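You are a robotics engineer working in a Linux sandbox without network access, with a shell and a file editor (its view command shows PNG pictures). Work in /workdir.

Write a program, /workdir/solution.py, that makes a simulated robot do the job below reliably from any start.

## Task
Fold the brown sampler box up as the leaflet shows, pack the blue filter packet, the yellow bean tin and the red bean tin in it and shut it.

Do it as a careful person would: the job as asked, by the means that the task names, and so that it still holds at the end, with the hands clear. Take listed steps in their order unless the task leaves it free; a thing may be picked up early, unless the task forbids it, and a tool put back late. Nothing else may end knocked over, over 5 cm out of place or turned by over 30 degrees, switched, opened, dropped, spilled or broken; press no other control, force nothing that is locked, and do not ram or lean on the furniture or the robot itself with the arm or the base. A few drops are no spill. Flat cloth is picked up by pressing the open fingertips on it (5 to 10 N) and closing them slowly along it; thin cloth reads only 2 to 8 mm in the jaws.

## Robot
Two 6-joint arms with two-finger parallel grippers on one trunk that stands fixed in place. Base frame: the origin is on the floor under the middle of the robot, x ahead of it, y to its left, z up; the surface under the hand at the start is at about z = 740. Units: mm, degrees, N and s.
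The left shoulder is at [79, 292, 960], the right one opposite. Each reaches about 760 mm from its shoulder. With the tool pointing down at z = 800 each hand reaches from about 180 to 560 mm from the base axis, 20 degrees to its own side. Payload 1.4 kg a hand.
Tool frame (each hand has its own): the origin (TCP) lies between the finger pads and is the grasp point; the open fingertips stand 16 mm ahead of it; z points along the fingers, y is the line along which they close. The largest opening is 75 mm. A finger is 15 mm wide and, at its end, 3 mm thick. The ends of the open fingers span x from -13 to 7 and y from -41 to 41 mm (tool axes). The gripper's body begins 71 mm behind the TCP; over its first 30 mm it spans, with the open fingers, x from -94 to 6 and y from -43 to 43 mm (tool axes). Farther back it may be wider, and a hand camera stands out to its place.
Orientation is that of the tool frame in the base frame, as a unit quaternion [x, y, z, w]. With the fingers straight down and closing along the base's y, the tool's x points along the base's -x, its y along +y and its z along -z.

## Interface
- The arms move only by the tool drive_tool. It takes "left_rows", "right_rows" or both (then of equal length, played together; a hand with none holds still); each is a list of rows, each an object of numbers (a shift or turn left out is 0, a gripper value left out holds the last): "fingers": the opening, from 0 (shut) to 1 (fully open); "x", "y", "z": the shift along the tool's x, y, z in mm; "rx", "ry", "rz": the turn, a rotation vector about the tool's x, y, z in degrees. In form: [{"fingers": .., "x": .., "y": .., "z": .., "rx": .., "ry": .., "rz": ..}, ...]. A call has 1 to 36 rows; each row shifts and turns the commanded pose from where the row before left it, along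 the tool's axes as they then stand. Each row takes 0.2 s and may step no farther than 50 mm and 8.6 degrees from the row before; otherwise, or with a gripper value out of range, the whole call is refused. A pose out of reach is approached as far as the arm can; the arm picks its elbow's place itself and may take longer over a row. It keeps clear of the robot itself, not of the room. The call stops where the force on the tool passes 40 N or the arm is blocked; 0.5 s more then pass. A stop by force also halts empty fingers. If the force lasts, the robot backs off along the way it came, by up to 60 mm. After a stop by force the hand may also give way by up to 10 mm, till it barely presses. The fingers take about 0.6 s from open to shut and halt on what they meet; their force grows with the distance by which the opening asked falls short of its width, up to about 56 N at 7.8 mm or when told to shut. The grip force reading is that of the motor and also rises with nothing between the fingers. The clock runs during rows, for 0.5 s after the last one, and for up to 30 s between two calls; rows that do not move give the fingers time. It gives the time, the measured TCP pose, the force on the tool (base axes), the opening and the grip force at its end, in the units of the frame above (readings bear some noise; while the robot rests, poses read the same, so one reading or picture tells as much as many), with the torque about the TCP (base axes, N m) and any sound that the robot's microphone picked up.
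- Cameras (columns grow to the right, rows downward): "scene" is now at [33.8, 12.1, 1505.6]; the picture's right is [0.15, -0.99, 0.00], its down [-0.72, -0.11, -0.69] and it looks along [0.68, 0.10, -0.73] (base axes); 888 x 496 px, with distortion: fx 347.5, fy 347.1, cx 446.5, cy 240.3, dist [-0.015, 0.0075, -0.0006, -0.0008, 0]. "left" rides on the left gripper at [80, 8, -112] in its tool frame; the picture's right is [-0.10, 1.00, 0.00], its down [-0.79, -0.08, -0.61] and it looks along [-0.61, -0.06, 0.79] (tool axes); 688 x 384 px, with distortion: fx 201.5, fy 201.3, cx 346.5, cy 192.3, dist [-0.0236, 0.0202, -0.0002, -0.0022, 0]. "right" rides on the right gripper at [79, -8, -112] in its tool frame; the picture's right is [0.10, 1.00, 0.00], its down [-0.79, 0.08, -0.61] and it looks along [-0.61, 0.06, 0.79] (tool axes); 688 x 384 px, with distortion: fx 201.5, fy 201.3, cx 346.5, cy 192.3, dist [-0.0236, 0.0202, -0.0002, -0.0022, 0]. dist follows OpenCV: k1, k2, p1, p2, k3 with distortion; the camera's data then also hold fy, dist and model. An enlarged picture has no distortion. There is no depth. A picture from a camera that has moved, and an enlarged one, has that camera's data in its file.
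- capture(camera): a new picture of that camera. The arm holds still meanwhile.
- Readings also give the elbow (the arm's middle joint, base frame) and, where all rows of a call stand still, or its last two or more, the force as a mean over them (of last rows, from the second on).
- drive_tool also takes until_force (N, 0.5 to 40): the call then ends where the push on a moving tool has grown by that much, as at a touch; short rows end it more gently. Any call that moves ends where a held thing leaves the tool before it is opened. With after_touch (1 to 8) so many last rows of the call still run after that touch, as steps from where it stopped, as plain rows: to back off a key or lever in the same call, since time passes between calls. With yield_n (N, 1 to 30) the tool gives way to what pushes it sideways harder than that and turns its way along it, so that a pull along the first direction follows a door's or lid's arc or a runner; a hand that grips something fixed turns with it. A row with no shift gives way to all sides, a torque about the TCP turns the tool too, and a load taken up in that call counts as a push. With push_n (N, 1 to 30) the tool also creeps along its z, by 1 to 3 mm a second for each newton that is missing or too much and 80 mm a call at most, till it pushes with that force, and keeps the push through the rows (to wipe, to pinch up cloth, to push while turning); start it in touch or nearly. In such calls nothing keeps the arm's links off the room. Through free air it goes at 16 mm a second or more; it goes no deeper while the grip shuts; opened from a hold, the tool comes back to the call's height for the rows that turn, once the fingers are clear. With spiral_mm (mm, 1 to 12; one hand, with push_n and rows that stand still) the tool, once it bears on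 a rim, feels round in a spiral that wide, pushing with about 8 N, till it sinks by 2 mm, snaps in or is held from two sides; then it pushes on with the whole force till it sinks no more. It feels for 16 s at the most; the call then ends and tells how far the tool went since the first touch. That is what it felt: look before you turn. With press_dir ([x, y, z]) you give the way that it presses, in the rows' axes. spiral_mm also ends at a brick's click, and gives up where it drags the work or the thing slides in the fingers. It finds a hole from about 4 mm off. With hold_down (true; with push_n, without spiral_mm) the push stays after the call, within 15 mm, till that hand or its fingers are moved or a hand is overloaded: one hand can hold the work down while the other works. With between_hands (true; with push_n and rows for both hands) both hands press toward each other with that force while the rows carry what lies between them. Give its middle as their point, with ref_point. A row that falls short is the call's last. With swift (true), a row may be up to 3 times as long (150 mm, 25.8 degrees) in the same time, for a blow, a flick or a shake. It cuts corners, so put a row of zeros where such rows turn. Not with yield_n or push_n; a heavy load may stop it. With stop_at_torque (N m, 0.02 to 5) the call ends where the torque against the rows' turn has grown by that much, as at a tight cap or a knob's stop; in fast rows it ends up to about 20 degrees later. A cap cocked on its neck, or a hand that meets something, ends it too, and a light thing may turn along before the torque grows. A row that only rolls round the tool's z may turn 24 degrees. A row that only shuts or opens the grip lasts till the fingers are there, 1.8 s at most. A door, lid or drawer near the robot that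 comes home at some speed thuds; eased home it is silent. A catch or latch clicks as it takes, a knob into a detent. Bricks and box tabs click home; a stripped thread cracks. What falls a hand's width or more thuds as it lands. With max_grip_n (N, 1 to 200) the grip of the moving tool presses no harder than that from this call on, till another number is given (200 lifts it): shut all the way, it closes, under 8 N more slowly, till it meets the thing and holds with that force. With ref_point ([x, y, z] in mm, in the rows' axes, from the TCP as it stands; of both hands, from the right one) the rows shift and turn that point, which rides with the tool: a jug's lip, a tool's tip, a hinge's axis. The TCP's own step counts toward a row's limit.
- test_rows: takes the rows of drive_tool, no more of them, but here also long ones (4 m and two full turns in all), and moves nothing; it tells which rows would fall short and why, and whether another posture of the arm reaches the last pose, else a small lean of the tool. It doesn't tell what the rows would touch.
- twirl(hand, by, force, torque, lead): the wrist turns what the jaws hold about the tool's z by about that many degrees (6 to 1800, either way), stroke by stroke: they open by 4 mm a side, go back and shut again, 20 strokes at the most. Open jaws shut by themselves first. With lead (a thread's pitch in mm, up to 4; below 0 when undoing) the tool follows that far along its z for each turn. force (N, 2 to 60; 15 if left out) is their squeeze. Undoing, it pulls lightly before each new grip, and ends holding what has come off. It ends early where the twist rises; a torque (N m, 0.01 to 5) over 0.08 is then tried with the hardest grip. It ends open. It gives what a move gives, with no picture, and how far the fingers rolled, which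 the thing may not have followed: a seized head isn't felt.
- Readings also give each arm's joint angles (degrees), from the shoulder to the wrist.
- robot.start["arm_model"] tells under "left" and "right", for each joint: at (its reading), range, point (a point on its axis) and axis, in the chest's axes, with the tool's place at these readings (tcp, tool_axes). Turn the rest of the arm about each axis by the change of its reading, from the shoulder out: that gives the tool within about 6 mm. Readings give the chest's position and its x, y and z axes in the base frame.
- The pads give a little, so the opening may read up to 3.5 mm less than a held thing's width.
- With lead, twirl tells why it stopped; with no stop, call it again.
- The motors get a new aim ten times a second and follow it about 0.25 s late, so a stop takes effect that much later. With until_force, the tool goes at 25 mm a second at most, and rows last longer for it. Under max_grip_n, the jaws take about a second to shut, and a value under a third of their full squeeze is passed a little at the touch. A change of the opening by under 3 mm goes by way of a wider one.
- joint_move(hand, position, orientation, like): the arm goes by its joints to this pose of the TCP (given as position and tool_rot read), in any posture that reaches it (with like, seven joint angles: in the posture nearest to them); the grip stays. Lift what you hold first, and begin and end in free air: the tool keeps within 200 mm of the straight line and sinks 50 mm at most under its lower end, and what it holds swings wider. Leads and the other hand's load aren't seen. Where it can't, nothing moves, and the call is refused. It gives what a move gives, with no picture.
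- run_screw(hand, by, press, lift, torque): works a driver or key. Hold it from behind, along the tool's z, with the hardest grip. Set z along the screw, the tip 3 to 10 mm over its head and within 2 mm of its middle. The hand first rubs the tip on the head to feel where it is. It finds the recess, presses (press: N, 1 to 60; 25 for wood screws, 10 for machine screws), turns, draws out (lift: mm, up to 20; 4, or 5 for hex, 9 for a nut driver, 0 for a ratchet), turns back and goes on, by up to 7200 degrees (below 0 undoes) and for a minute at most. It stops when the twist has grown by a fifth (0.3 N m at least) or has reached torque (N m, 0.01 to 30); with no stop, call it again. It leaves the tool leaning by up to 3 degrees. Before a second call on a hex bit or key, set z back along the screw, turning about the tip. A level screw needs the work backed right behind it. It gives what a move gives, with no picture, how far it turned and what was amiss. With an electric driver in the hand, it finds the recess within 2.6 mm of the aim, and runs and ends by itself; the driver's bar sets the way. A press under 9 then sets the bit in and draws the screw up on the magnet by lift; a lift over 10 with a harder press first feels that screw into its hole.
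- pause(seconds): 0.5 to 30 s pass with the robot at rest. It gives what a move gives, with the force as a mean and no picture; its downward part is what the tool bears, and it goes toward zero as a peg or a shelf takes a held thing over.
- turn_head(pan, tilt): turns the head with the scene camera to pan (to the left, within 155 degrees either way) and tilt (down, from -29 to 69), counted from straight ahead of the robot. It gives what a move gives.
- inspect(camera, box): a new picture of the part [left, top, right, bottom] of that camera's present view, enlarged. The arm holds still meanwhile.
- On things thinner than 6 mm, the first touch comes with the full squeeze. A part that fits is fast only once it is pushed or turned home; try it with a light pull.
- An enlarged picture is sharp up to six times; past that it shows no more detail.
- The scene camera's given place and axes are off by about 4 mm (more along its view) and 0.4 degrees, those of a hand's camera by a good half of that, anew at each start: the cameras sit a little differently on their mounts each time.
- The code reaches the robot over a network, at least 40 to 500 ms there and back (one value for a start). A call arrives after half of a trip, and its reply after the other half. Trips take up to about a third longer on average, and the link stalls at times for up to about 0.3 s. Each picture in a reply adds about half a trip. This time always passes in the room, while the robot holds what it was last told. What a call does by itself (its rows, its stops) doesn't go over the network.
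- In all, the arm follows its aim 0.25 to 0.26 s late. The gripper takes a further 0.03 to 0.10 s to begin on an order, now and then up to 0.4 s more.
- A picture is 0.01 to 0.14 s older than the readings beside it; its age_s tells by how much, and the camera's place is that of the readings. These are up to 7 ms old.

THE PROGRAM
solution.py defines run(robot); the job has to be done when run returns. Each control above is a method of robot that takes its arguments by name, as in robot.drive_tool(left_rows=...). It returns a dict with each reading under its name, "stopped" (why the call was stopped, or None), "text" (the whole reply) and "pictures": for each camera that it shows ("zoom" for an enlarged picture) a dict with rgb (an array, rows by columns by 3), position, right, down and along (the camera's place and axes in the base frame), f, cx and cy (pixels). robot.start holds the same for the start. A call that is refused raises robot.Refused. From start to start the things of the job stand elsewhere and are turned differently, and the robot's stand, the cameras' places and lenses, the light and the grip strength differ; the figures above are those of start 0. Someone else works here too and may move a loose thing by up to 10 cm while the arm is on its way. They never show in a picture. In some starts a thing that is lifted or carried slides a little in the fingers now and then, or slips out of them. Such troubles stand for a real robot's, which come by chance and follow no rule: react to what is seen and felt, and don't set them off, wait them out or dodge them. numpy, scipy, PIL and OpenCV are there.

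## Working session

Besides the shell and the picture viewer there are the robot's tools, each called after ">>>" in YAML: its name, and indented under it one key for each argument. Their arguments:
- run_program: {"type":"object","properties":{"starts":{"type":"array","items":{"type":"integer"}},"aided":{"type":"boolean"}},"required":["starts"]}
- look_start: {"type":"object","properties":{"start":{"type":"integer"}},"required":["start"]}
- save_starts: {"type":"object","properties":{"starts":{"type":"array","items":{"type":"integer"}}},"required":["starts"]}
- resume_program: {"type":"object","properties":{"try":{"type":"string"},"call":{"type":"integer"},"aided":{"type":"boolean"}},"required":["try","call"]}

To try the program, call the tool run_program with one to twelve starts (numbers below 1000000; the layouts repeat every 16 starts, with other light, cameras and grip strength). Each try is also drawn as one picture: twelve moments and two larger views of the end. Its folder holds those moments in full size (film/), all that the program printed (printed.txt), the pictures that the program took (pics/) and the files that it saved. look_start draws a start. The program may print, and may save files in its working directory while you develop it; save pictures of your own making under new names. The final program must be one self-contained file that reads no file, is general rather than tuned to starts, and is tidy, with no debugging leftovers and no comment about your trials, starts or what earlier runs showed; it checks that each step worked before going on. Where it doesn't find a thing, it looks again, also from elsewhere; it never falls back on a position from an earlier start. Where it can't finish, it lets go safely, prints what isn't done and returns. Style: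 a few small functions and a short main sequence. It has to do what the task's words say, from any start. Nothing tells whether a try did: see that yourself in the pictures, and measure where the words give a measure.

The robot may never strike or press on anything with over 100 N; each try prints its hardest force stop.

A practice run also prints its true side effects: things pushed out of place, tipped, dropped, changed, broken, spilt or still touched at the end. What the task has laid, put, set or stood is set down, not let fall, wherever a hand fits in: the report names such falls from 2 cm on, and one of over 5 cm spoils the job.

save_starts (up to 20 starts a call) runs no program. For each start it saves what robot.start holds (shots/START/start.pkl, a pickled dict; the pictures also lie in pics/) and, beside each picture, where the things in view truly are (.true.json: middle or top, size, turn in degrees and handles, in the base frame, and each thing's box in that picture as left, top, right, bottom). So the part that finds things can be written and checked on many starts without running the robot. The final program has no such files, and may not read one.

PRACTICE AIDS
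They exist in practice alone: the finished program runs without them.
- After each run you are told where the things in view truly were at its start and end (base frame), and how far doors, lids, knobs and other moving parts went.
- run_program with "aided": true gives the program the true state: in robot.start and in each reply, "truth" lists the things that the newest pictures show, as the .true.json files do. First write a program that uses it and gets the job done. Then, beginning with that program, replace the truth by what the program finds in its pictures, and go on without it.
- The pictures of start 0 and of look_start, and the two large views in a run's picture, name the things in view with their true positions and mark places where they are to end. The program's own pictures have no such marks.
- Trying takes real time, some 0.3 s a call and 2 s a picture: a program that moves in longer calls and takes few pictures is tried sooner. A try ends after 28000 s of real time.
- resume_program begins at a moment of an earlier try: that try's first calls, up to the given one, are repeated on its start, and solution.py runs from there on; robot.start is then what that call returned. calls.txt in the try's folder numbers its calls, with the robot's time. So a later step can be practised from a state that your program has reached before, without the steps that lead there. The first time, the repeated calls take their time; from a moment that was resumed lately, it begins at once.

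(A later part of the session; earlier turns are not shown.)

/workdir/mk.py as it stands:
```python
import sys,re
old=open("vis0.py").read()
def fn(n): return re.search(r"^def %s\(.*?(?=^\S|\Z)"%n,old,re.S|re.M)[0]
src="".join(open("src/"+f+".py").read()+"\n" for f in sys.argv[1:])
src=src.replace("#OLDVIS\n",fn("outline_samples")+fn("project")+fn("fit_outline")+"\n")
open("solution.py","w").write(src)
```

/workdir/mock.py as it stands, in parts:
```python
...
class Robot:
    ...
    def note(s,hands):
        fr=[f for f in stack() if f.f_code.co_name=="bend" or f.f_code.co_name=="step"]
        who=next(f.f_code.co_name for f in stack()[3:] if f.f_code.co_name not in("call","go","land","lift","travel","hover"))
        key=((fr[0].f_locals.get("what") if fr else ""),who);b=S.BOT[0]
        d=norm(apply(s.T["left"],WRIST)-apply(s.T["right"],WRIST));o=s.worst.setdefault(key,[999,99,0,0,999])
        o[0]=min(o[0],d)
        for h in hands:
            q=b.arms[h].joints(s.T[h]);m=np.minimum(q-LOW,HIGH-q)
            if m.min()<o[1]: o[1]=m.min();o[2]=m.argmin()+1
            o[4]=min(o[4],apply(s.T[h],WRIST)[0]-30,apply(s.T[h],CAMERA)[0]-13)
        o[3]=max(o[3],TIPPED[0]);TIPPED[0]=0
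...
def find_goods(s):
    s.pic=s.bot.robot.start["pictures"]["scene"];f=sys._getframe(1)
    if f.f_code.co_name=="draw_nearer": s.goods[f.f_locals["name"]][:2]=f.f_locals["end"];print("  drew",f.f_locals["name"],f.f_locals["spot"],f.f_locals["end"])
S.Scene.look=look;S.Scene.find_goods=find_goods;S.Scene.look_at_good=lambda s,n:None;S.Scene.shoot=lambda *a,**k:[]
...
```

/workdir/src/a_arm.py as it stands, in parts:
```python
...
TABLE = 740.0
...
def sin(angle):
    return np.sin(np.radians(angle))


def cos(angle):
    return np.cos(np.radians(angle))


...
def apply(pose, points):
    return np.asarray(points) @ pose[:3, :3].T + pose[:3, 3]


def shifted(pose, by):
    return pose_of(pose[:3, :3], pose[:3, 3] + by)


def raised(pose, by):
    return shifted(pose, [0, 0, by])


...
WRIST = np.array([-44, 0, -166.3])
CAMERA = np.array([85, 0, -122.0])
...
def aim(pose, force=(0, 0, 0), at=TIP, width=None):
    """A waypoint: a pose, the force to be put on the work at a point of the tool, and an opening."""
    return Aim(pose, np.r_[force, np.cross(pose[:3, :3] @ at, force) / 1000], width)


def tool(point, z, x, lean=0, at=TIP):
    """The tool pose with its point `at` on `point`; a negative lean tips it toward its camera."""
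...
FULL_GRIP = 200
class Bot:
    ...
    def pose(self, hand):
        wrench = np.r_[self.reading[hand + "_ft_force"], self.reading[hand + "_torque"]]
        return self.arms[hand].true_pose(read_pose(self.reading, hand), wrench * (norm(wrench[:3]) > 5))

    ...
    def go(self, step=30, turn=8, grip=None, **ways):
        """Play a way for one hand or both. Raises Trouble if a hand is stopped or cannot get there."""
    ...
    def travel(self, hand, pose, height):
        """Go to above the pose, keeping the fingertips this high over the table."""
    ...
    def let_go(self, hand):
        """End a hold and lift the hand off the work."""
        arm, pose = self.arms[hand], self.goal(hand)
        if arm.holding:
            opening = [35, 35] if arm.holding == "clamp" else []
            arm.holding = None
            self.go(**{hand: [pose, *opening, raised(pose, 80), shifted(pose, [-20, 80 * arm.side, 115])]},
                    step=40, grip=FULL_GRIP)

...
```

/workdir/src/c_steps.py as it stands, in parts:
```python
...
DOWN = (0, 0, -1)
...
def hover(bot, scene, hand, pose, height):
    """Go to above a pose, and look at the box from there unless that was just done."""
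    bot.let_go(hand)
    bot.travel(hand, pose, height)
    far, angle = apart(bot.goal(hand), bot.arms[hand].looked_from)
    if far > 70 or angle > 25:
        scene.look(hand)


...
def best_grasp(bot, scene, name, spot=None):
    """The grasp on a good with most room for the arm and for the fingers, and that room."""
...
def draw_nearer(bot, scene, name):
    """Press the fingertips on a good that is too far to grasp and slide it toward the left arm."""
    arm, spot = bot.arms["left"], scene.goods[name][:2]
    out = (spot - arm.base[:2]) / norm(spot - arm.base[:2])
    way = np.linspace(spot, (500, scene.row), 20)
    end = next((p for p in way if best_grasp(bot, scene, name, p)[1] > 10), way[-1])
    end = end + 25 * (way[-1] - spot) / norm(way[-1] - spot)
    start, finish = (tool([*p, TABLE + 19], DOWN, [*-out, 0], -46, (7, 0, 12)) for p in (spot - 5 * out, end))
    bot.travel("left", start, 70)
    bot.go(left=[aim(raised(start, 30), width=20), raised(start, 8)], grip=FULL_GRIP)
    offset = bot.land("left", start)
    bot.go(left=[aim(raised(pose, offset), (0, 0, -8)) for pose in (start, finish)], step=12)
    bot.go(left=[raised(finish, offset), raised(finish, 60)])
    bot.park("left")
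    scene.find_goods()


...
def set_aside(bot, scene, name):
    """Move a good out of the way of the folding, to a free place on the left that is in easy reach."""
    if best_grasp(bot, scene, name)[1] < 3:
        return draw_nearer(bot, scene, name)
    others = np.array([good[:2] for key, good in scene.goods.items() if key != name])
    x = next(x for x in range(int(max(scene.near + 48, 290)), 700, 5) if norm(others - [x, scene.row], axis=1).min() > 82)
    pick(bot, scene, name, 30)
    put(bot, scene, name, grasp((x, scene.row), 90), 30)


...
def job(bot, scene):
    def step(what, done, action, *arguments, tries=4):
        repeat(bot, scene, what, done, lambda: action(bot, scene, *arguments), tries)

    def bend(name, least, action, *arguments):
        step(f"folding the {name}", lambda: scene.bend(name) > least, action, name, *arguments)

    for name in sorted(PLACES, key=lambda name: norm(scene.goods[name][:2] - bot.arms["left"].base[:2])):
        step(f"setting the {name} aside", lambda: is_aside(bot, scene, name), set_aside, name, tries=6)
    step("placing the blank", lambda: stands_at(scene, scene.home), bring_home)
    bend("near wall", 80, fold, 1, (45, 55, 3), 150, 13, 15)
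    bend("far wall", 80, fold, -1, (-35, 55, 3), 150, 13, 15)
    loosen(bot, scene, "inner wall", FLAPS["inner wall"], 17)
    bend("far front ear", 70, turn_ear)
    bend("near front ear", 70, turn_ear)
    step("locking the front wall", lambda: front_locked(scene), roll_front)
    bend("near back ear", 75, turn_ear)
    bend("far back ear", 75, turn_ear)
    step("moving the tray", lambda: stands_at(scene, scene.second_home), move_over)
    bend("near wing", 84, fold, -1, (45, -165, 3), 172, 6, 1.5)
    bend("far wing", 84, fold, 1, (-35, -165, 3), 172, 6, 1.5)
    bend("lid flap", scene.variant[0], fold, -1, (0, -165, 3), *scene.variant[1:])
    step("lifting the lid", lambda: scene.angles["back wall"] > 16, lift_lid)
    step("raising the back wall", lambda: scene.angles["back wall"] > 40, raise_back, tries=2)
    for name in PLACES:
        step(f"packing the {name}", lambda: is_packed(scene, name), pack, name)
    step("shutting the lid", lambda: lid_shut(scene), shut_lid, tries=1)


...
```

```bash
cd /workdir; python3 - <<'E'
s=open('src/c_steps.py').read()
s=s.replace('''    bot.let_go(hand)
    bot.travel(hand, shifted(pose, [-30, 120 * arm.side, 0]) if hand == "left" else pose, spot[2] + 87)
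    bot.go(**{hand: [aim(raised(pose, 75), width=0), raised(pose, 6)]}, grip=FULL_GRIP)
''','''    behind = shifted(raised(pose, 6), -85 * pose[:3, 2])
    bot.let_go(hand)
    bot.travel(hand, shifted(behind, [-20, 50 * arm.side, 0]), spot[2] + 90)
    bot.go(**{hand: [0, behind, raised(pose, 6)]}, grip=FULL_GRIP)
''')
s=s.replace('''fold, -1, (-35, 55, 3), 150''','''fold, 1, (-40, 55, 3), 150''')
s=s.replace('''"near wing", 84, fold, -1, (45, -165, 3)''','''"near wing", 84, fold, 1, (45, -162, 3)''').replace('''"far wing", 84, fold, 1, (-35, -165, 3)''','''"far wing", 84, fold, -1, (-50, -162, 3)''')
s=s.replace("max(scene.near + 48, 290)","max(scene.near + 48, 320)")
a=s.index("    arm, spot = bot.arms[\"left\"], scene.goods[name][:2]");b=s.index('    bot.travel("left", start, 70)')
s=s[:a]+'''    arm, spot = bot.arms["left"], scene.goods[name][:2]
    way = np.linspace(spot, (500, scene.row), 20)
    end = next((point for point in way if best_grasp(bot, scene, name, point)[1] > 10), way[-1])
    end = end + 25 * (way[-1] - spot) / norm(way[-1] - spot)
    home = np.degrees(np.arctan2(*(arm.base[:2] - spot)[::-1]))
    start, finish = max(([tool([*point, TABLE + 19], DOWN, [cos(home + turn), sin(home + turn), 0], lean, (4, 0, 14))
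                          for point in (spot, end)] for lean, turn in ((-46, 0), (-25, 0), (0, 90), (0, -90))),
                        key=lambda poses: min(map(arm.room, poses)))
'''+s[b:]
s=s.replace("Press the fingertips on a good that is too far to grasp and slide it toward the left arm.","Press the fingertips on a good that lies badly for a grasp and slide it to where it lies well.")
open('src/c_steps.py','w').write(s)
s=open('src/a_arm.py').read()
s=s.replace('''[pose, *opening, raised(pose, 80), shifted(pose, [-20, 80 * arm.side, 115])]''','''[pose, *opening, behind, shifted(behind, [-20, 50 * arm.side, 45])]''')
s=s.replace('''            arm.holding = None
            self.go(**{hand: [pose, *opening''','''            behind = raised(pose, 80) if opening else shifted(raised(pose, 6), -85 * pose[:3, 2])
            arm.holding = None
            self.go(**{hand: [pose, *opening''')
open('src/a_arm.py','w').write(s)
s=open('mock.py').read()
s=s.replace('''o[4]=min(o[4],apply(s.T[h],WRIST)[0]-30,apply(s.T[h],CAMERA)[0]-13)''','''o[4]=min(o[4],apply(s.T[h],WRIST)[0]-30,apply(s.T[h],CAMERA)[0]-13 if apply(s.T[h],CAMERA)[2]<930 else 999)''').replace('''f.f_locals["spot"],f.f_locals["end"])''','''f.f_locals["way"][0],f.f_locals["end"])''')
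open('mock.py','w').write(s)
E
python3 mk.py a_arm b_truth c_steps z_debug; (python3 mock.py 0 1 2 3 4 5 6 8 > tmp/m1.txt 2>&1 &  python3 mock.py 9 10 11 12 13 14 15 > tmp/m2.txt 2>&1; wait); cat tmp/m1.txt tmp/m2.txt | sed 's/wrists/w/; s/folding the //'
```

```text
START 0
  drew red bean tin [701.  77.] [598.6 177.9]
  t 776 calls 363
   ('far wall', 'clamp') w 649 joint 3 (J4) tipped 0 minx 464
   ('far wing', 'clamp') w 723 joint 3 (J4) tipped 1 minx 478
START 1
  drew red bean tin [712. 174.] [611.3 222. ]
  t 766 calls 362
   ('far wall', 'clamp') w 649 joint 3 (J4) tipped 0 minx 464
   ('far wing', 'clamp') w 723 joint 3 (J4) tipped 1 minx 478
START 2
  drew blue filter packet [563.  48.] [539.7 131.8]
  t 777 calls 363
   ('far wall', 'clamp') w 643 joint 3 (J4) tipped 1 minx 442
START 3
  t 755 calls 355
   ('far wall', 'clamp') w 643 joint 3 (J4) tipped 1 minx 442
START 4
  drew blue filter packet [604. 277.] [557.1 276.1]
  t 761 calls 355
   ('far wall', 'clamp') w 646 joint 2 (J4) tipped 3 minx 454
   ('far wing', 'clamp') w 721 joint 2 (J4) tipped 0 minx 468
START 5
  t 754 calls 355
   ('far wall', 'clamp') w 643 joint 3 (J4) tipped 1 minx 442
START 6
  drew red bean tin [657.  79.] [591.8 160.4]
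  drew blue filter packet [647. -15.] [558.3 159.9]
  t 792 calls 370
   ('far wall', 'clamp') w 643 joint 3 (J4) tipped 1 minx 442
START 8
  drew blue filter packet [680. 117.] [604.4 183.4]
  t 766 calls 362
   ('far wall', 'clamp') w 649 joint 3 (J4) tipped 0 minx 464
   ('far wing', 'clamp') w 723 joint 3 (J4) tipped 1 minx 478
START 9
  drew blue filter packet [227. 332.] [352.1 305.9]
  t 765 calls 355
   ('far wall', 'clamp') w 643 joint 3 (J4) tipped 1 minx 442
START 10
  t 757 calls 355
   ('near back ear', 'turn_ear') w 164 joint 19 (J6) tipped 0 minx 162
START 11
  drew red bean tin [691. 287.] [605.7 281.6]
  drew blue filter packet [741. 184.] [552.7 255.1]
  t 746 calls 344
   ('placing the blank', 'pinch') w 492 joint 3 (J4) tipped 10 minx 353
   ('placing the blank', 'clamp') w 489 joint 1 (J6) tipped 0 minx 323
   ('placing the blank', 'slide') w 600 joint 1 (J6) tipped 0 minx 281
   ('far wall', 'clamp') w 646 joint 2 (J4) tipped 3 minx 454
   ('far wing', 'clamp') w 721 joint 2 (J4) tipped 0 minx 468
START 12
  t 754 calls 355
   ('far wall', 'clamp') w 646 joint 2 (J4) tipped 3 minx 454
   ('far wing', 'clamp') w 721 joint 2 (J4) tipped 0 minx 468
START 13
  drew red bean tin [625. 106.] [597.  143.9]
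  t 776 calls 363
   ('far wall', 'clamp') w 643 joint 3 (J4) tipped 1 minx 442
START 14
  drew blue filter packet [635.  81.] [571. 173.]
  t 766 calls 362
   ('far wall', 'clamp') w 643 joint 3 (J4) tipped 1 minx 442
START 15
  t 755 calls 355
   ('far wing', 'clamp') w 724 joint 2 (J4) tipped 2 minx 481
```

```bash
cd /workdir; python3 mk.py a_arm b_truth c_steps z_debug; python3 -m py_compile solution.py && wc -l solution.py
```

```text
1125 solution.py
```

>>> run_program:
  starts: [0,1,2,3,4,6,8,9,10,11,12,15]
  aided: true

```text
start 0: the program ran to its end; ended at 239 s after 152 calls; force stops 0; side effects: none; picture: runs/051_start0/film.png
truly, at the start (base frame, mm): brown sampler box middle [498.0, -94.0, 741.0], turned 160.0 degrees; blue filter packet middle [612.0, 196.0, 749.0], turned -138.0 degrees; brown sampler box inside top [497.0, -96.0, 743.0], turned 160.0 degrees; yellow bean tin middle [403.0, 151.0, 750.0], turned 87.0 degrees; red bean tin middle [701.0, 77.0, 750.0], turned -99.0 degrees; brown sampler box right back ear middle [352.0, -167.0, 741.0], turned to 0.0 degrees (shut 90.0, open 0.0); brown sampler box right side middle [391.0, -56.0, 741.0], turned to 0.0 degrees (shut 90.0, open 0.0); brown sampler box right front ear middle [431.0, 55.0, 741.0], turned to -0.0 degrees (shut 90.0, open 0.0); brown sampler box back wall middle [458.0, -205.0, 741.0], turned to -0.0 degrees (shut 90.0, open 0.0); brown sampler box right lid wing middle [322.0, -281.0, 741.0], turned to 0.0 degrees (shut 90.0, open 0.0); brown sampler box inner wall middle [558.0, 73.0, 741.0], turned to -0.0 degrees (shut 90.0, open 0.0); brown sampler box wall top middle [548.0, 46.0, 741.0], turned to -0.0 degrees (shut 90.0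, open 0.0); brown sampler box front wall middle [538.0, 17.0, 741.0], turned to -0.0 degrees (shut 90.0, open 0.0); brown sampler box lid middle [420.0, -312.0, 741.0], turned to 0.0 degrees (shut 90.0, open 0.0); brown sampler box left back ear middle [565.0, -243.0, 741.0], turned to 0.0 degrees (shut 90.0, open 0.0); brown sampler box left side middle [605.0, -132.0, 741.0], turned to 0.0 degrees (shut 90.0, open 0.0)
truly, at the end (base frame, mm): brown sampler box middle [498.0, -94.0, 741.0], turned 160.0 degrees; blue filter packet middle [438.0, 275.0, 749.0], turned -90.0 degrees; brown sampler box inside top [497.0, -96.0, 743.0], turned 160.0 degrees; yellow bean tin middle [354.0, 275.0, 750.0], turned 165.0 degrees; red bean tin middle [701.0, 77.0, 750.0], turned -98.0 degrees; brown sampler box lid flap middle [384.0, -414.0, 741.0], turned to 0.0 degrees (shut 90.0, open 0.0); brown sampler box right lid wing middle [322.0, -281.0, 741.0], turned to 0.0 degrees (shut 90.0, open 0.0); brown sampler box lid middle [420.0, -312.0, 741.0], turned to 0.0 degrees (shut 90.0, open 0.0); brown sampler box left lid wing middle [516.0, -350.0, 741.0], turned to 0.0 degrees (shut 90.0, open 0.0); brown sampler box right back ear middle [352.0, -167.0, 741.0], turned to 0.0 degrees (shut 90.0, open 0.0); brown sampler box back wall middle [458.0, -205.0, 741.0], turned to -0.0 degrees (shut 90.0, open 0.0)
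truly, parts that move: brown sampler box right back ear turns from 90 (shut) to 0 (open) degrees: 0 at the start, 0 to 0 on the way, 0 at the end; brown sampler box right side turns from 90 (shut) to 0 (open) degrees: 0 at the start, 0 to 0 on the way, 0 at the end; brown sampler box right front ear turns from 90 (shut) to 0 (open) degrees: -0 at the start, -0 to -0 on the way, -0 at the end; brown sampler box back wall turns from 90 (shut) to 0 (open) degrees: -0 at the start, -0 to -0 on the way, -0 at the end; brown sampler box right lid wing turns from 90 (shut) to 0 (open) degrees: 0 at the start, 0 to 0 on the way, 0 at the end; brown sampler box inner wall turns from 90 (shut) to 0 (open) degrees: -0 at the start, -0 to -0 on the way, -0 at the end; brown sampler box wall top turns from 90 (shut) to 0 (open) degrees: -0 at the start, -0 to -0 on the way, -0 at the end; brown sampler box front wall turns from 90 (shut) to 0 (open) degrees: -0 at the start, -0 to -0 on the way, -0 at the end
Not done: setting the red bean tin aside

start 1: the program ran to its end; ended at 215 s after 164 calls; force stops 0; side effects: none; picture: runs/051_start1/film.png
truly, at the start (base frame, mm): brown sampler box middle [494.0, -131.0, 741.0], turned 155.0 degrees; blue filter packet middle [517.0, 203.0, 749.0], turned -158.0 degrees; brown sampler box inside top [494.0, -133.0, 743.0], turned 155.0 degrees; yellow bean tin middle [377.0, 123.0, 750.0], turned -130.0 degrees; red bean tin middle [712.0, 174.0, 750.0], turned -141.0 degrees; brown sampler box right side middle [392.0, -84.0, 741.0], turned to 0.0 degrees (shut 90.0, open 0.0); brown sampler box right back ear middle [343.0, -191.0, 741.0], turned to 0.0 degrees (shut 90.0, open 0.0); brown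 sampler box right front ear middle [441.0, 23.0, 741.0], turned to -0.0 degrees (shut 90.0, open 0.0); brown sampler box back wall middle [445.0, -239.0, 741.0], turned to -0.0 degrees (shut 90.0, open 0.0); brown sampler box right lid wing middle [303.0, -301.0, 741.0], turned to 0.0 degrees (shut 90.0, open 0.0); brown sampler box front wall middle [544.0, -24.0, 741.0], turned to -0.0 degrees (shut 90.0, open 0.0); brown sampler box wall top middle [557.0, 3.0, 741.0], turned to -0.0 degrees (shut 90.0, open 0.0); brown sampler box lid middle [398.0, -341.0, 741.0], turned to 0.0 degrees (shut 90.0, open 0.0); brown sampler box inner wall middle [569.0, 30.0, 741.0], turned to -0.0 degrees (shut 90.0, open 0.0); brown sampler box left side middle [597.0, -179.0, 741.0], turned to -0.0 degrees (shut 90.0, open 0.0); brown sampler box left back ear middle [548.0, -285.0, 741.0], turned to 0.0 degrees (shut 90.0, open 0.0)
truly, at the end (base frame, mm): brown sampler box middle [494.0, -131.0, 741.0], turned 155.0 degrees; blue filter packet middle [439.0, 273.0, 749.0], turned -90.0 degrees; brown sampler box inside top [494.0, -133.0, 743.0], turned 155.0 degrees; yellow bean tin middle [353.0, 276.0, 750.0], turned -165.0 degrees; red bean tin middle [711.0, 173.0, 750.0], turned -141.0 degrees; brown sampler box lid flap middle [352.0, -440.0, 741.0], turned to 0.0 degrees (shut 90.0, open 0.0); brown sampler box right lid wing middle [303.0, -301.0, 741.0], turned to 0.0 degrees (shut 90.0, open 0.0); brown sampler box lid middle [398.0, -341.0, 741.0], turned to 0.0 degrees (shut 90.0, open 0.0); brown sampler box left lid wing middle [490.0, -387.0, 741.0], turned to 0.0 degrees (shut 90.0, open 0.0); brown sampler box right back ear middle [343.0, -191.0, 741.0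], turned to 0.0 degrees (shut 90.0, open 0.0); brown sampler box back wall middle [445.0, -239.0, 741.0], turned to -0.0 degrees (shut 90.0, open 0.0); brown sampler box left back ear middle [548.0, -285.0, 741.0], turned to 0.0 degrees (shut 90.0, open 0.0)
truly, parts that move: brown sampler box right side turns from 90 (shut) to 0 (open) degrees: 0 at the start, 0 to 0 on the way, 0 at the end; brown sampler box right back ear turns from 90 (shut) to 0 (open) degrees: 0 at the start, 0 to 0 on the way, 0 at the end; brown sampler box right front ear turns from 90 (shut) to 0 (open) degrees: -0 at the start, -0 to -0 on the way, -0 at the end; brown sampler box back wall turns from 90 (shut) to 0 (open) degrees: -0 at the start, -0 to -0 on the way, -0 at the end; brown sampler box right lid wing turns from 90 (shut) to 0 (open) degrees: 0 at the start, 0 to 0 on the way, 0 at the end; brown sampler box front wall turns from 90 (shut) to 0 (open) degrees: -0 at the start, -0 to -0 on the way, -0 at the end; brown sampler box wall top turns from 90 (shut) to 0 (open) degrees: -0 at the start, -0 to -0 on the way, -0 at the end; brown sampler box lid turns from 90 (shut) to 0 (open) degrees: 0 at the start, 0 to 0 on the way, 0 at the end
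Not done: setting the red bean tin aside

start 2: the program ran to its end; ended at 260 s after 154 calls; force stops 0; side effects: none; picture: runs/051_start2/film.png
truly, at the start (base frame, mm): brown sampler box middle [390.0, -216.0, 741.0], turned -175.0 degrees; blue filter packet middle [563.0, 48.0, 749.0], turned -23.0 degrees; brown sampler box inside top [390.0, -217.0, 743.0], turned -175.0 degrees; yellow bean tin middle [298.0, 60.0, 750.0], turned 102.0 degrees; red bean tin middle [442.0, 153.0, 750.0], turned -61.0 degrees; brown sampler box right side middle [277.0, -225.0, 741.0], turned to 0.0 degrees (shut 90.0, open 0.0); brown sampler box right front ear middle [268.0, -108.0, 741.0], turned to -0.0 degrees (shut 90.0, open 0.0); brown sampler box inner wall middle [376.0, -39.0, 741.0], turned to -0.0 degrees (shut 90.0, open 0.0); brown sampler box front wall middle [380.0, -98.0, 741.0], turned to -0.0 degrees (shut 90.0, open 0.0); brown sampler box wall top middle [378.0, -68.0, 741.0], turned to -0.0 degrees (shut 90.0, open 0.0); brown sampler box right back ear middle [287.0, -342.0, 741.0], turned to 0.0 degrees (shut 90.0, open 0.0); brown sampler box back wall middle [400.0, -334.0, 741.0], turned to -0.0 degrees (shut 90.0, open 0.0); brown sampler box left side middle [503.0, -207.0, 741.0], turned to 0.0 degrees (shut 90.0, open 0.0); brown sampler box left front ear middle [493.0, -89.0, 741.0], turned to -0.0 degrees (shut 90.0, open 0.0); brown sampler box left back ear middle [512.0, -324.0, 741.0], turned to 0.0 degrees (shut 90.0, open 0.0); brown sampler box right lid wing middle [307.0, -458.0, 741.0], turned to 0.0 degrees (shut 90.0, open 0.0)
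truly, at the end (base frame, mm): brown sampler box middle [390.0, -216.0, 741.0], turned -175.0 degrees; blue filter packet middle [563.0, 48.0, 749.0], turned -23.0 degrees; brown sampler box inside top [390.0, -217.0, 743.0], turned -175.0 degrees; yellow bean tin middle [321.0, 273.0, 750.0], turned -136.0 degrees; red bean tin middle [404.0, 273.0, 750.0], turned 0.0 degrees; brown sampler box right lid wing middle [307.0, -458.0, 741.0], turned to 0.0 degrees (shut 90.0, open 0.0); brown sampler box right back ear middle [287.0, -342.0, 741.0], turned to 0.0 degrees (shut 90.0, open 0.0); brown sampler box lid middle [409.0, -446.0, 741.0], turned to 0.0 degrees (shut 90.0, open 0.0); brown sampler box lid flap middle [417.0, -554.0, 741.0], turned to 0.0 degrees (shut 90.0, open 0.0); brown sampler box back wall middle [400.0, -334.0, 741.0], turned to -0.0 degrees (shut 90.0, open 0.0); brown sampler box right side middle [277.0, -225.0, 741.0], turned to 0.0 degrees (shut 90.0, open 0.0); brown sampler box left lid wing middle [511.0, -441.0, 741.0], turned to 0.0 degrees (shut 90.0, open 0.0); brown sampler box left back ear middle [512.0, -324.0, 741.0], turned to 0.0 degrees (shut 90.0, open 0.0)
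truly, parts that move: brown sampler box right side turns from 90 (shut) to 0 (open) degrees: 0 at the start, 0 to 0 on the way, 0 at the end; brown sampler box right front ear turns from 90 (shut) to 0 (open) degrees: -0 at the start, -0 to -0 on the way, -0 at the end; brown sampler box inner wall turns from 90 (shut) to 0 (open) degrees: -0 at the start, -0 to -0 on the way, -0 at the end; brown sampler box front wall turns from 90 (shut) to 0 (open) degrees: -0 at the start, -0 to -0 on the way, -0 at the end; brown sampler box wall top turns from 90 (shut) to 0 (open) degrees: -0 at the start, -0 to -0 on the way, -0 at the end; brown sampler box right back ear turns from 90 (shut) to 0 (open) degrees: 0 at the start, 0 to 0 on the way, 0 at the end; brown sampler box back wall turns from 90 (shut) to 0 (open) degrees: -0 at the start, -0 to -0 on the way, -0 at the end; brown sampler box left side turns from 90 (shut) to 0 (open) degrees: 0 at the start, 0 to 0 on the way, 0 at the end
Not done: setting the blue filter packet aside

start 3: the program ran to its end; ended at 865 s after 542 calls; force stops 4, the hardest at 40 N; side effects: none; picture: runs/051_start3/film.png
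truly, at the start (base frame, mm): brown sampler box middle [377.0, -251.0, 741.0], turned 153.0 degrees; blue filter packet middle [502.0, 27.0, 749.0], turned 120.0 degrees; brown sampler box inside top [376.0, -253.0, 743.0], turned 153.0 degrees; yellow bean tin middle [403.0, 25.0, 750.0], turned 164.0 degrees; red bean tin middle [424.0, 192.0, 750.0], turned -166.0 degrees; brown sampler box front wall middle [430.0, -145.0, 741.0], turned to -0.0 degrees (shut 90.0, open 0.0); brown sampler box right side middle [276.0, -201.0, 741.0], turned to 0.0 degrees (shut 90.0, open 0.0); brown sampler box wall top middle [443.0, -119.0, 741.0], turned to -0.0 degrees (shut 90.0, open 0.0); brown sampler box right front ear middle [328.0, -96.0, 741.0], turned to -0.0 degrees (shut 90.0, open 0.0); brown sampler box left side middle [478.0, -302.0, 741.0], turned to -0.0 degrees (shut 90.0, open 0.0); brown sampler box inner wall middle [456.0, -92.0, 741.0], turned to -0.0 degrees (shut 90.0, open 0.0); brown sampler box left front ear middle [531.0, -197.0, 741.0], turned to -0.0 degrees (shut 90.0, open 0.0); brown sampler box back wall middle [324.0, -357.0, 741.0], turned to -0.0 degrees (shut 90.0, open 0.0); brown sampler box right back ear middle [223.0, -306.0, 741.0], turned to 0.0 degrees (shut 90.0, open 0.0); brown sampler box left back ear middle [425.0, -407.0, 741.0], turned to 0.0 degrees (shut 90.0, open 0.0); leaflet middle [674.0, -310.0, 873.0], turned -94.0 degrees
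truly, at the end (base frame, mm): brown sampler box middle [393.0, 39.0, 741.0], turned -180.0 degrees; blue filter packet middle [491.0, 278.0, 749.0], turned 90.0 degrees; brown sampler box inside top [393.0, 37.0, 743.0], turned -180.0 degrees; yellow bean tin middle [406.0, 276.0, 750.0], turned -165.0 degrees; red bean tin middle [322.0, 276.0, 750.0], turned -105.0 degrees; brown sampler box lid flap middle [395.0, -264.0, 834.0], turned to 81.4 degrees (shut 90.0, open 0.0); brown sampler box right lid wing middle [312.0, -183.0, 807.0], turned to 89.8 degrees (shut 90.0, open 0.0); brown sampler box lid middle [394.0, -185.0, 786.0], turned to -2.9 degrees (shut 90.0, open 0.0); brown sampler box left lid wing middle [475.0, -182.0, 807.0], turned to 93.6 degrees (shut 90.0, open 0.0); brown sampler box wall top middle [392.0, 127.0, 795.0], turned to 76.8 degrees (shut 90.0, open 0.0)
truly, parts that move: brown sampler box front wall turns from 90 (shut) to 0 (open) degrees: -0 at the start, -0.2 to 91.2 on the way, 89.6 at the end; brown sampler box right side turns from 90 (shut) to 0 (open) degrees: 0 at the start, 0 to 148 on the way, 89.8 at the end; brown sampler box wall top turns from 90 (shut) to 0 (open) degrees: -0 at the start, -0 to 97 on the way, 76.8 at the end; brown sampler box right front ear turns from 90 (shut) to 0 (open) degrees: -0 at the start, -33.2 to 140.7 on the way, 89.6 at the end; brown sampler box left side turns from 90 (shut) to 0 (open) degrees: -0 at the start, -0 to 152.1 on the way, 91.2 at the end; brown sampler box inner wall turns from 90 (shut) to 0 (open) degrees: -0 at the start, -0 to 108.3 on the way, 102.2 at the end; brown sampler box left front ear turns from 90 (shut) to 0 (open) degrees: -0 at the start, -49.3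 to 145.7 on the way, 89.6 at the end; brown sampler box back wall turns from 90 (shut) to 0 (open) degrees: -0 at the start, -1.2 to 20.5 on the way, 20.3 at the end
Not done: lifting the lid

start 4: the program ran to its end; ended at 186 s after 142 calls; force stops 0; side effects: none; picture: runs/051_start4/film.png
truly, at the start (base frame, mm): brown sampler box middle [453.0, -129.0, 741.0], turned -171.0 degrees; blue filter packet middle [604.0, 277.0, 749.0], turned 0.0 degrees; brown sampler box inside top [453.0, -131.0, 743.0], turned -171.0 degrees; yellow bean tin middle [498.0, 206.0, 750.0], turned 37.0 degrees; red bean tin middle [607.0, 127.0, 750.0], turned -106.0 degrees; brown sampler box right front ear middle [322.0, -31.0, 741.0], turned to -0.0 degrees (shut 90.0, open 0.0); brown sampler box right side middle [341.0, -147.0, 741.0], turned to 0.0 degrees (shut 90.0, open 0.0); brown sampler box front wall middle [434.0, -12.0, 741.0], turned to -0.0 degrees (shut 90.0, open 0.0); brown sampler box inner wall middle [424.0, 46.0, 741.0], turned to -0.0 degrees (shut 90.0, open 0.0); brown sampler box wall top middle [429.0, 17.0, 741.0], turned to -0.0 degrees (shut 90.0, open 0.0); brown sampler box right back ear middle [360.0, -263.0, 741.0], turned to 0.0 degrees (shut 90.0, open 0.0); brown sampler box back wall middle [472.0, -246.0, 741.0], turned to -0.0 degrees (shut 90.0, open 0.0); brown sampler box left front ear middle [545.0, 5.0, 741.0], turned to -0.0 degrees (shut 90.0, open 0.0); brown sampler box left side middle [564.0, -111.0, 741.0], turned to 0.0 degrees (shut 90.0, open 0.0); brown sampler box left back ear middle [583.0, -227.0, 741.0], turned to 0.0 degrees (shut 90.0, open 0.0); brown sampler box right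 lid wing middle [389.0, -377.0, 741.0], turned to 0.0 degrees (shut 90.0, open 0.0)
truly, at the end (base frame, mm): brown sampler box middle [453.0, -129.0, 741.0], turned -171.0 degrees; blue filter packet middle [604.0, 277.0, 749.0], turned 0.0 degrees; brown sampler box inside top [453.0, -131.0, 743.0], turned -171.0 degrees; yellow bean tin middle [341.0, 275.0, 750.0], turned 45.0 degrees; red bean tin middle [607.0, 127.0, 750.0], turned -106.0 degrees; brown sampler box right lid wing middle [389.0, -377.0, 741.0], turned to 0.0 degrees (shut 90.0, open 0.0); brown sampler box right back ear middle [360.0, -263.0, 741.0], turned to 0.0 degrees (shut 90.0, open 0.0); brown sampler box lid flap middle [507.0, -464.0, 741.0], turned to 0.0 degrees (shut 90.0, open 0.0); brown sampler box lid middle [490.0, -357.0, 741.0], turned to 0.0 degrees (shut 90.0, open 0.0); brown sampler box back wall middle [472.0, -246.0, 741.0], turned to -0.0 degrees (shut 90.0, open 0.0); brown sampler box right side middle [341.0, -147.0, 741.0], turned to 0.0 degrees (shut 90.0, open 0.0)
truly, parts that move: brown sampler box right front ear turns from 90 (shut) to 0 (open) degrees: -0 at the start, -0 to -0 on the way, -0 at the end; brown sampler box right side turns from 90 (shut) to 0 (open) degrees: 0 at the start, 0 to 0 on the way, 0 at the end; brown sampler box front wall turns from 90 (shut) to 0 (open) degrees: -0 at the start, -0 to -0 on the way, -0 at the end; brown sampler box inner wall turns from 90 (shut) to 0 (open) degrees: -0 at the start, -0 to -0 on the way, -0 at the end; brown sampler box wall top turns from 90 (shut) to 0 (open) degrees: -0 at the start, -0 to -0 on the way, -0 at the end; brown sampler box right back ear turns from 90 (shut) to 0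 (open) degrees: 0 at the start, 0 to 0 on the way, 0 at the end; brown sampler box back wall turns from 90 (shut) to 0 (open) degrees: -0 at the start, -0 to -0 on the way, -0 at the end; brown sampler box left front ear turns from 90 (shut) to 0 (open) degrees: -0 at the start, -0 to -0 on the way, -0 at the end
Not done: setting the blue filter packet aside

start 6: the program ran to its end; ended at 213 s after 142 calls; force stops 0; side effects: none; picture: runs/051_start6/film.png
truly, at the start (base frame, mm): brown sampler box middle [429.0, -128.0, 741.0], turned 177.0 degrees; blue filter packet middle [647.0, -15.0, 749.0], turned -3.0 degrees; brown sampler box inside top [429.0, -130.0, 743.0], turned 177.0 degrees; yellow bean tin middle [262.0, 92.0, 750.0], turned 103.0 degrees; red bean tin middle [657.0, 79.0, 750.0], turned -140.0 degrees; brown sampler box right side middle [316.0, -122.0, 741.0], turned to 0.0 degrees (shut 90.0, open 0.0); brown sampler box right back ear middle [310.0, -239.0, 741.0], turned to 0.0 degrees (shut 90.0, open 0.0); brown sampler box back wall middle [423.0, -246.0, 741.0], turned to -0.0 degrees (shut 90.0, open 0.0); brown sampler box right front ear middle [323.0, -5.0, 741.0], turned to -0.0 degrees (shut 90.0, open 0.0); brown sampler box front wall middle [436.0, -10.0, 741.0], turned to -0.0 degrees (shut 90.0, open 0.0); brown sampler box left side middle [542.0, -135.0, 741.0], turned to 0.0 degrees (shut 90.0, open 0.0); brown sampler box left back ear middle [535.0, -252.0, 741.0], turned to 0.0 degrees (shut 90.0, open 0.0); brown sampler box right lid wing middle [313.0, -357.0, 741.0], turned to 0.0 degrees (shut 90.0, open 0.0); brown sampler box inner wall middle [439.0, 49.0, 741.0], turned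 to -0.0 degrees (shut 90.0, open 0.0); brown sampler box wall top middle [438.0, 20.0, 741.0], turned to -0.0 degrees (shut 90.0, open 0.0); brown sampler box lid middle [416.0, -359.0, 741.0], turned to 0.0 degrees (shut 90.0, open 0.0)
truly, at the end (base frame, mm): brown sampler box middle [429.0, -128.0, 741.0], turned 177.0 degrees; blue filter packet middle [647.0, -15.0, 749.0], turned -3.0 degrees; brown sampler box inside top [429.0, -130.0, 743.0], turned 177.0 degrees; yellow bean tin middle [322.0, 274.0, 750.0], turned -135.0 degrees; red bean tin middle [652.0, 83.0, 750.0], turned -141.0 degrees; brown sampler box right lid wing middle [313.0, -357.0, 741.0], turned to 0.0 degrees (shut 90.0, open 0.0); brown sampler box lid flap middle [410.0, -467.0, 741.0], turned to 0.0 degrees (shut 90.0, open 0.0); brown sampler box lid middle [416.0, -359.0, 741.0], turned to 0.0 degrees (shut 90.0, open 0.0); brown sampler box right back ear middle [310.0, -239.0, 741.0], turned to 0.0 degrees (shut 90.0, open 0.0); brown sampler box back wall middle [423.0, -246.0, 741.0], turned to -0.0 degrees (shut 90.0, open 0.0); brown sampler box left lid wing middle [519.0, -368.0, 741.0], turned to 0.0 degrees (shut 90.0, open 0.0); leaflet middle [653.0, -407.0, 873.0], turned -95.0 degrees
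truly, parts that move: brown sampler box right side turns from 90 (shut) to 0 (open) degrees: 0 at the start, 0 to 0 on the way, 0 at the end; brown sampler box right back ear turns from 90 (shut) to 0 (open) degrees: 0 at the start, 0 to 0 on the way, 0 at the end; brown sampler box back wall turns from 90 (shut) to 0 (open) degrees: -0 at the start, -0 to -0 on the way, -0 at the end; brown sampler box right front ear turns from 90 (shut) to 0 (open) degrees: -0 at the start, -0 to -0 on the way, -0 at the end; brown sampler box front wall turns from 90 (shut) to 0 (open) degrees: -0 at the start, -0 to -0 on the way, -0 at the end; brown sampler box left side turns from 90 (shut) to 0 (open) degrees: 0 at the start, 0 to 0 on the way, 0 at the end; brown sampler box left back ear turns from 90 (shut) to 0 (open) degrees: 0 at the start, 0 to 0 on the way, 0 at the end; brown sampler box right lid wing turns from 90 (shut) to 0 (open) degrees: 0 at the start, 0 to 0 on the way, 0 at the end
Not done: setting the red bean tin aside

start 8: the program ran to its end; ended at 206 s after 152 calls; force stops 0; side effects: none; picture: runs/051_start8/film.png
truly, at the start (base frame, mm): brown sampler box middle [452.0, -92.0, 741.0], turned 142.0 degrees; blue filter packet middle [680.0, 117.0, 749.0], turned 70.0 degrees; brown sampler box inside top [451.0, -94.0, 743.0], turned 142.0 degrees; yellow bean tin middle [563.0, 219.0, 750.0], turned -133.0 degrees; red bean tin middle [432.0, 173.0, 750.0], turned 125.0 degrees; brown sampler box right back ear middle [291.0, -117.0, 741.0], turned to 0.0 degrees (shut 90.0, open 0.0); brown sampler box right side middle [362.0, -23.0, 741.0], turned to 0.0 degrees (shut 90.0, open 0.0); brown sampler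 box back wall middle [380.0, -186.0, 741.0], turned to -0.0 degrees (shut 90.0, open 0.0); brown sampler box right lid wing middle [227.0, -216.0, 741.0], turned to 0.0 degrees (shut 90.0, open 0.0); brown sampler box right front ear middle [434.0, 70.0, 741.0], turned to -0.0 degrees (shut 90.0, open 0.0); brown sampler box lid middle [311.0, -276.0, 741.0], turned to -0.0 degrees (shut 90.0, open 0.0); brown sampler box front wall middle [524.0, 1.0, 741.0], turned to -0.0 degrees (shut 90.0, open 0.0); brown sampler box left back ear middle [470.0, -255.0, 741.0], turned to 0.0 degrees (shut 90.0, open 0.0); brown sampler box left side middle [542.0, -162.0, 741.0], turned to -0.0 degrees (shut 90.0, open 0.0); brown sampler box wall top middle [542.0, 25.0, 741.0], turned to -0.0 degrees (shut 90.0, open 0.0); brown sampler box left lid wing middle [390.0, -341.0, 741.0], turned to 0.0 degrees (shut 90.0, open 0.0)
truly, at the end (base frame, mm): brown sampler box middle [452.0, -92.0, 741.0], turned 142.0 degrees; blue filter packet middle [729.0, 80.0, 749.0], turned 66.0 degrees; brown sampler box inside top [451.0, -94.0, 743.0], turned 142.0 degrees; yellow bean tin middle [438.0, 272.0, 750.0], turned -121.0 degrees; red bean tin middle [353.0, 273.0, 750.0], turned -166.0 degrees; brown sampler box lid flap middle [245.0, -361.0, 741.0], turned to -0.0 degrees (shut 90.0, open 0.0); brown sampler box left lid wing middle [390.0, -341.0, 741.0], turned to 0.0 degrees (shut 90.0, open 0.0); brown sampler box lid middle [311.0, -276.0, 741.0], turned to -0.0 degrees (shut 90.0, open 0.0); brown sampler box right lid wing middle [227.0, -216.0, 741.0], turned to 0.0 degrees (shut 90.0, open 0.0); brown sampler box left back ear middle [470.0, -255.0, 741.0],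 turned to 0.0 degrees (shut 90.0, open 0.0); brown sampler box back wall middle [380.0, -186.0, 741.0], turned to -0.0 degrees (shut 90.0, open 0.0)
truly, parts that move: brown sampler box right back ear turns from 90 (shut) to 0 (open) degrees: 0 at the start, 0 to 0 on the way, 0 at the end; brown sampler box right side turns from 90 (shut) to 0 (open) degrees: 0 at the start, 0 to 0 on the way, 0 at the end; brown sampler box back wall turns from 90 (shut) to 0 (open) degrees: -0 at the start, -0 to -0 on the way, -0 at the end; brown sampler box right lid wing turns from 90 (shut) to 0 (open) degrees: 0 at the start, 0 to 0 on the way, 0 at the end; brown sampler box right front ear turns from 90 (shut) to 0 (open) degrees: -0 at the start, -0 to -0 on the way, -0 at the end; brown sampler box lid turns from 90 (shut) to 0 (open) degrees: -0 at the start, -0 to -0 on the way, -0 at the end; brown sampler box front wall turns from 90 (shut) to 0 (open) degrees: -0 at the start, -0 to -0 on the way, -0 at the end; brown sampler box left back ear turns from 90 (shut) to 0 (open) degrees: 0 at the start, 0 to 0 on the way, 0 at the end
Not done: setting the blue filter packet aside

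start 9: the program ran to its end; ended at 163 s after 128 calls; force stops 0; side effects: none; picture: runs/051_start9/film.png
truly, at the start (base frame, mm): brown sampler box middle [370.0, -31.0, 741.0], turned 152.0 degrees; blue filter packet middle [227.0, 332.0, 749.0], turned -118.0 degrees; brown sampler box inside top [369.0, -33.0, 743.0], turned 152.0 degrees; yellow bean tin middle [529.0, 209.0, 750.0], turned -116.0 degrees; red bean tin middle [225.0, 161.0, 750.0], turned 45.0 degrees; brown sampler box right side middle [270.0, 23.0, 741.0], turned to 0.0 degrees (shut 90.0, open 0.0); brown sampler box right back ear middle [215.0, -81.0, 741.0], turned to 0.0 degrees (shut 90.0, open 0.0); brown sampler box right front ear middle [326.0, 126.0, 741.0], turned to -0.0 degrees (shut 90.0, open 0.0); brown sampler box back wall middle [314.0, -135.0, 741.0], turned to -0.0 degrees (shut 90.0, open 0.0); brown sampler box front wall middle [426.0, 73.0, 741.0], turned to -0.0 degrees (shut 90.0, open 0.0); brown sampler box wall top middle [440.0, 99.0, 741.0], turned to -0.0 degrees (shut 90.0, open 0.0); brown sampler box right lid wing middle [168.0, -189.0, 741.0], turned to 0.0 degrees (shut 90.0, open 0.0); brown sampler box left side middle [470.0, -85.0, 741.0], turned to 0.0 degrees (shut 90.0, open 0.0); brown sampler box inner wall middle [454.0, 125.0, 741.0], turned to -0.0 degrees (shut 90.0, open 0.0); brown sampler box lid middle [260.0, -235.0, 741.0], turned to 0.0 degrees (shut 90.0, open 0.0); brown sampler box left back ear middle [414.0, -188.0, 741.0], turned to 0.0 degrees (shut 90.0, open 0.0)
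truly, at the end (base frame, mm): brown sampler box middle [370.0, -31.0, 741.0], turned 152.0 degrees; blue filter packet middle [326.0, 312.0, 749.0], turned -115.0 degrees; brown sampler box inside top [369.0, -33.0, 743.0], turned 152.0 degrees; yellow bean tin middle [529.0, 209.0, 750.0], turned -116.0 degrees; red bean tin middle [225.0, 161.0, 750.0], turned 45.0 degrees; brown sampler box lid flap middle [209.0, -330.0, 741.0], turned to 0.0 degrees (shut 90.0, open 0.0); brown sampler box left lid wing middle [349.0, -286.0, 741.0], turned to 0.0 degrees (shut 90.0, open 0.0); brown sampler box lid middle [260.0, -235.0, 741.0], turned to 0.0 degrees (shut 90.0, open 0.0); brown sampler box right lid wing middle [168.0, -189.0, 741.0], turned to 0.0 degrees (shut 90.0, open 0.0); brown sampler box left back ear middle [414.0, -188.0, 741.0], turned to 0.0 degrees (shut 90.0, open 0.0); brown sampler box back wall middle [314.0, -135.0, 741.0], turned to -0.0 degrees (shut 90.0, open 0.0)
truly, parts that move: brown sampler box right side turns from 90 (shut) to 0 (open) degrees: 0 at the start, 0 to 0 on the way, 0 at the end; brown sampler box right back ear turns from 90 (shut) to 0 (open) degrees: 0 at the start, 0 to 0 on the way, 0 at the end; brown sampler box right front ear turns from 90 (shut) to 0 (open) degrees: -0 at the start, -0 to -0 on the way, -0 at the end; brown sampler box back wall turns from 90 (shut) to 0 (open) degrees: -0 at the start, -0 to -0 on the way, -0 at the end; brown sampler box front wall turns from 90 (shut) to 0 (open) degrees: -0 at the start, -0 to -0 on the way, -0 at the end; brown sampler box wall top turns from 90 (shut) to 0 (open) degrees: -0 at the start, -0 to -0 on the way, -0 at the end; brown sampler box right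 lid wing turns from 90 (shut) to 0 (open) degrees: 0 at the start, 0 to 0 on the way, 0 at the end; brown sampler box left side turns from 90 (shut) to 0 (open) degrees: 0 at the start, 0 to 0 on the way, 0 at the end
Not done: setting the red bean tin aside

start 10: the program ran to its end; ended at 150 s after 120 calls; force stops 0; side effects: none; picture: runs/051_start10/film.png
truly, at the start (base frame, mm): brown sampler box middle [314.0, -264.0, 741.0], turned 156.0 degrees; blue filter packet middle [545.0, 106.0, 749.0], turned -144.0 degrees; brown sampler box inside top [313.0, -265.0, 743.0], turned 156.0 degrees; yellow bean tin middle [235.0, 114.0, 750.0], turned 67.0 degrees; red bean tin middle [478.0, -42.0, 750.0], turned 164.0 degrees; brown sampler box front wall middle [362.0, -156.0, 741.0], turned to -0.0 degrees (shut 90.0, open 0.0); brown sampler box right side middle [210.0, -217.0, 741.0], turned to 0.0 degrees (shut 90.0, open 0.0); brown sampler box inner wall middle [386.0, -101.0, 741.0], turned to -0.0 degrees (shut 90.0, open 0.0); brown sampler box wall top middle [374.0, -128.0, 741.0], turned to -0.0 degrees (shut 90.0, open 0.0); brown sampler box left side middle [417.0, -310.0, 741.0], turned to -0.0 degrees (shut 90.0, open 0.0); brown sampler box right front ear middle [259.0, -110.0, 741.0], turned to -0.0 degrees (shut 90.0, open 0.0); brown sampler box back wall middle [265.0, -371.0, 741.0], turned to -0.0 degrees (shut 90.0, open 0.0); brown sampler box left front ear middle [465.0, -203.0, 741.0], turned to -0.0 degrees (shut 90.0, open 0.0); brown sampler box right back ear middle [162.0, -325.0, 741.0], turned to 0.0 degrees (shut 90.0, open 0.0); brown sampler box left back ear middle [369.0, -417.0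, 741.0], turned to 0.0 degrees (shut 90.0, open 0.0); brown sampler box lid middle [219.0, -475.0, 741.0], turned to 0.0 degrees (shut 90.0, open 0.0)
truly, at the end (base frame, mm): brown sampler box middle [314.0, -264.0, 741.0], turned 156.0 degrees; blue filter packet middle [545.0, 106.0, 749.0], turned -144.0 degrees; brown sampler box inside top [313.0, -265.0, 743.0], turned 156.0 degrees; yellow bean tin middle [235.0, 114.0, 750.0], turned 67.0 degrees; red bean tin middle [478.0, -42.0, 750.0], turned 164.0 degrees; brown sampler box lid middle [219.0, -475.0, 741.0], turned to 0.0 degrees (shut 90.0, open 0.0); brown sampler box left lid wing middle [311.0, -520.0, 741.0], turned to 0.0 degrees (shut 90.0, open 0.0); brown sampler box back wall middle [265.0, -371.0, 741.0], turned to -0.0 degrees (shut 90.0, open 0.0); brown sampler box lid flap middle [175.0, -573.0, 741.0], turned to 0.0 degrees (shut 90.0, open 0.0); brown sampler box right lid wing middle [124.0, -436.0, 741.0], turned to 0.0 degrees (shut 90.0, open 0.0); brown sampler box left back ear middle [369.0, -417.0, 741.0], turned to 0.0 degrees (shut 90.0, open 0.0); brown sampler box right back ear middle [162.0, -325.0, 741.0], turned to 0.0 degrees (shut 90.0, open 0.0); brown sampler box left side middle [417.0, -310.0, 741.0], turned to -0.0 degrees (shut 90.0, open 0.0); brown sampler box right side middle [210.0, -217.0, 741.0], turned to 0.0 degrees (shut 90.0, open 0.0); leaflet middle [597.0, -519.0, 873.0], turned -102.0 degrees; brown sampler box front wall middle [362.0, -156.0, 741.0], turned to -0.0 degrees (shut 90.0, open 0.0)
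truly, parts that move: brown sampler box front wall turns from 90 (shut) to 0 (open) degrees: -0 at the start, -0 to -0 on the way, -0 at the end; brown sampler box right side turns from 90 (shut) to 0 (open) degrees: 0 at the start, 0 to 0 on the way, 0 at the end; brown sampler box inner wall turns from 90 (shut) to 0 (open) degrees: -0 at the start, -0 to -0 on the way, -0 at the end; brown sampler box wall top turns from 90 (shut) to 0 (open) degrees: -0 at the start, -0 to -0 on the way, -0 at the end; brown sampler box left side turns from 90 (shut) to 0 (open) degrees: -0 at the start, -0 to -0 on the way, -0 at the end; brown sampler box right front ear turns from 90 (shut) to 0 (open) degrees: -0 at the start, -0 to -0 on the way, -0 at the end; brown sampler box back wall turns from 90 (shut) to 0 (open) degrees: -0 at the start, -0 to -0 on the way, -0 at the end; brown sampler box left front ear turns from 90 (shut) to 0 (open) degrees: -0 at the start, -0 to -0 on the way, -0 at the end
Not done: setting the yellow bean tin aside

start 11: the program ran to its end; ended at 222 s after 132 calls; force stops 0; side effects: none; picture: runs/051_start11/film.png
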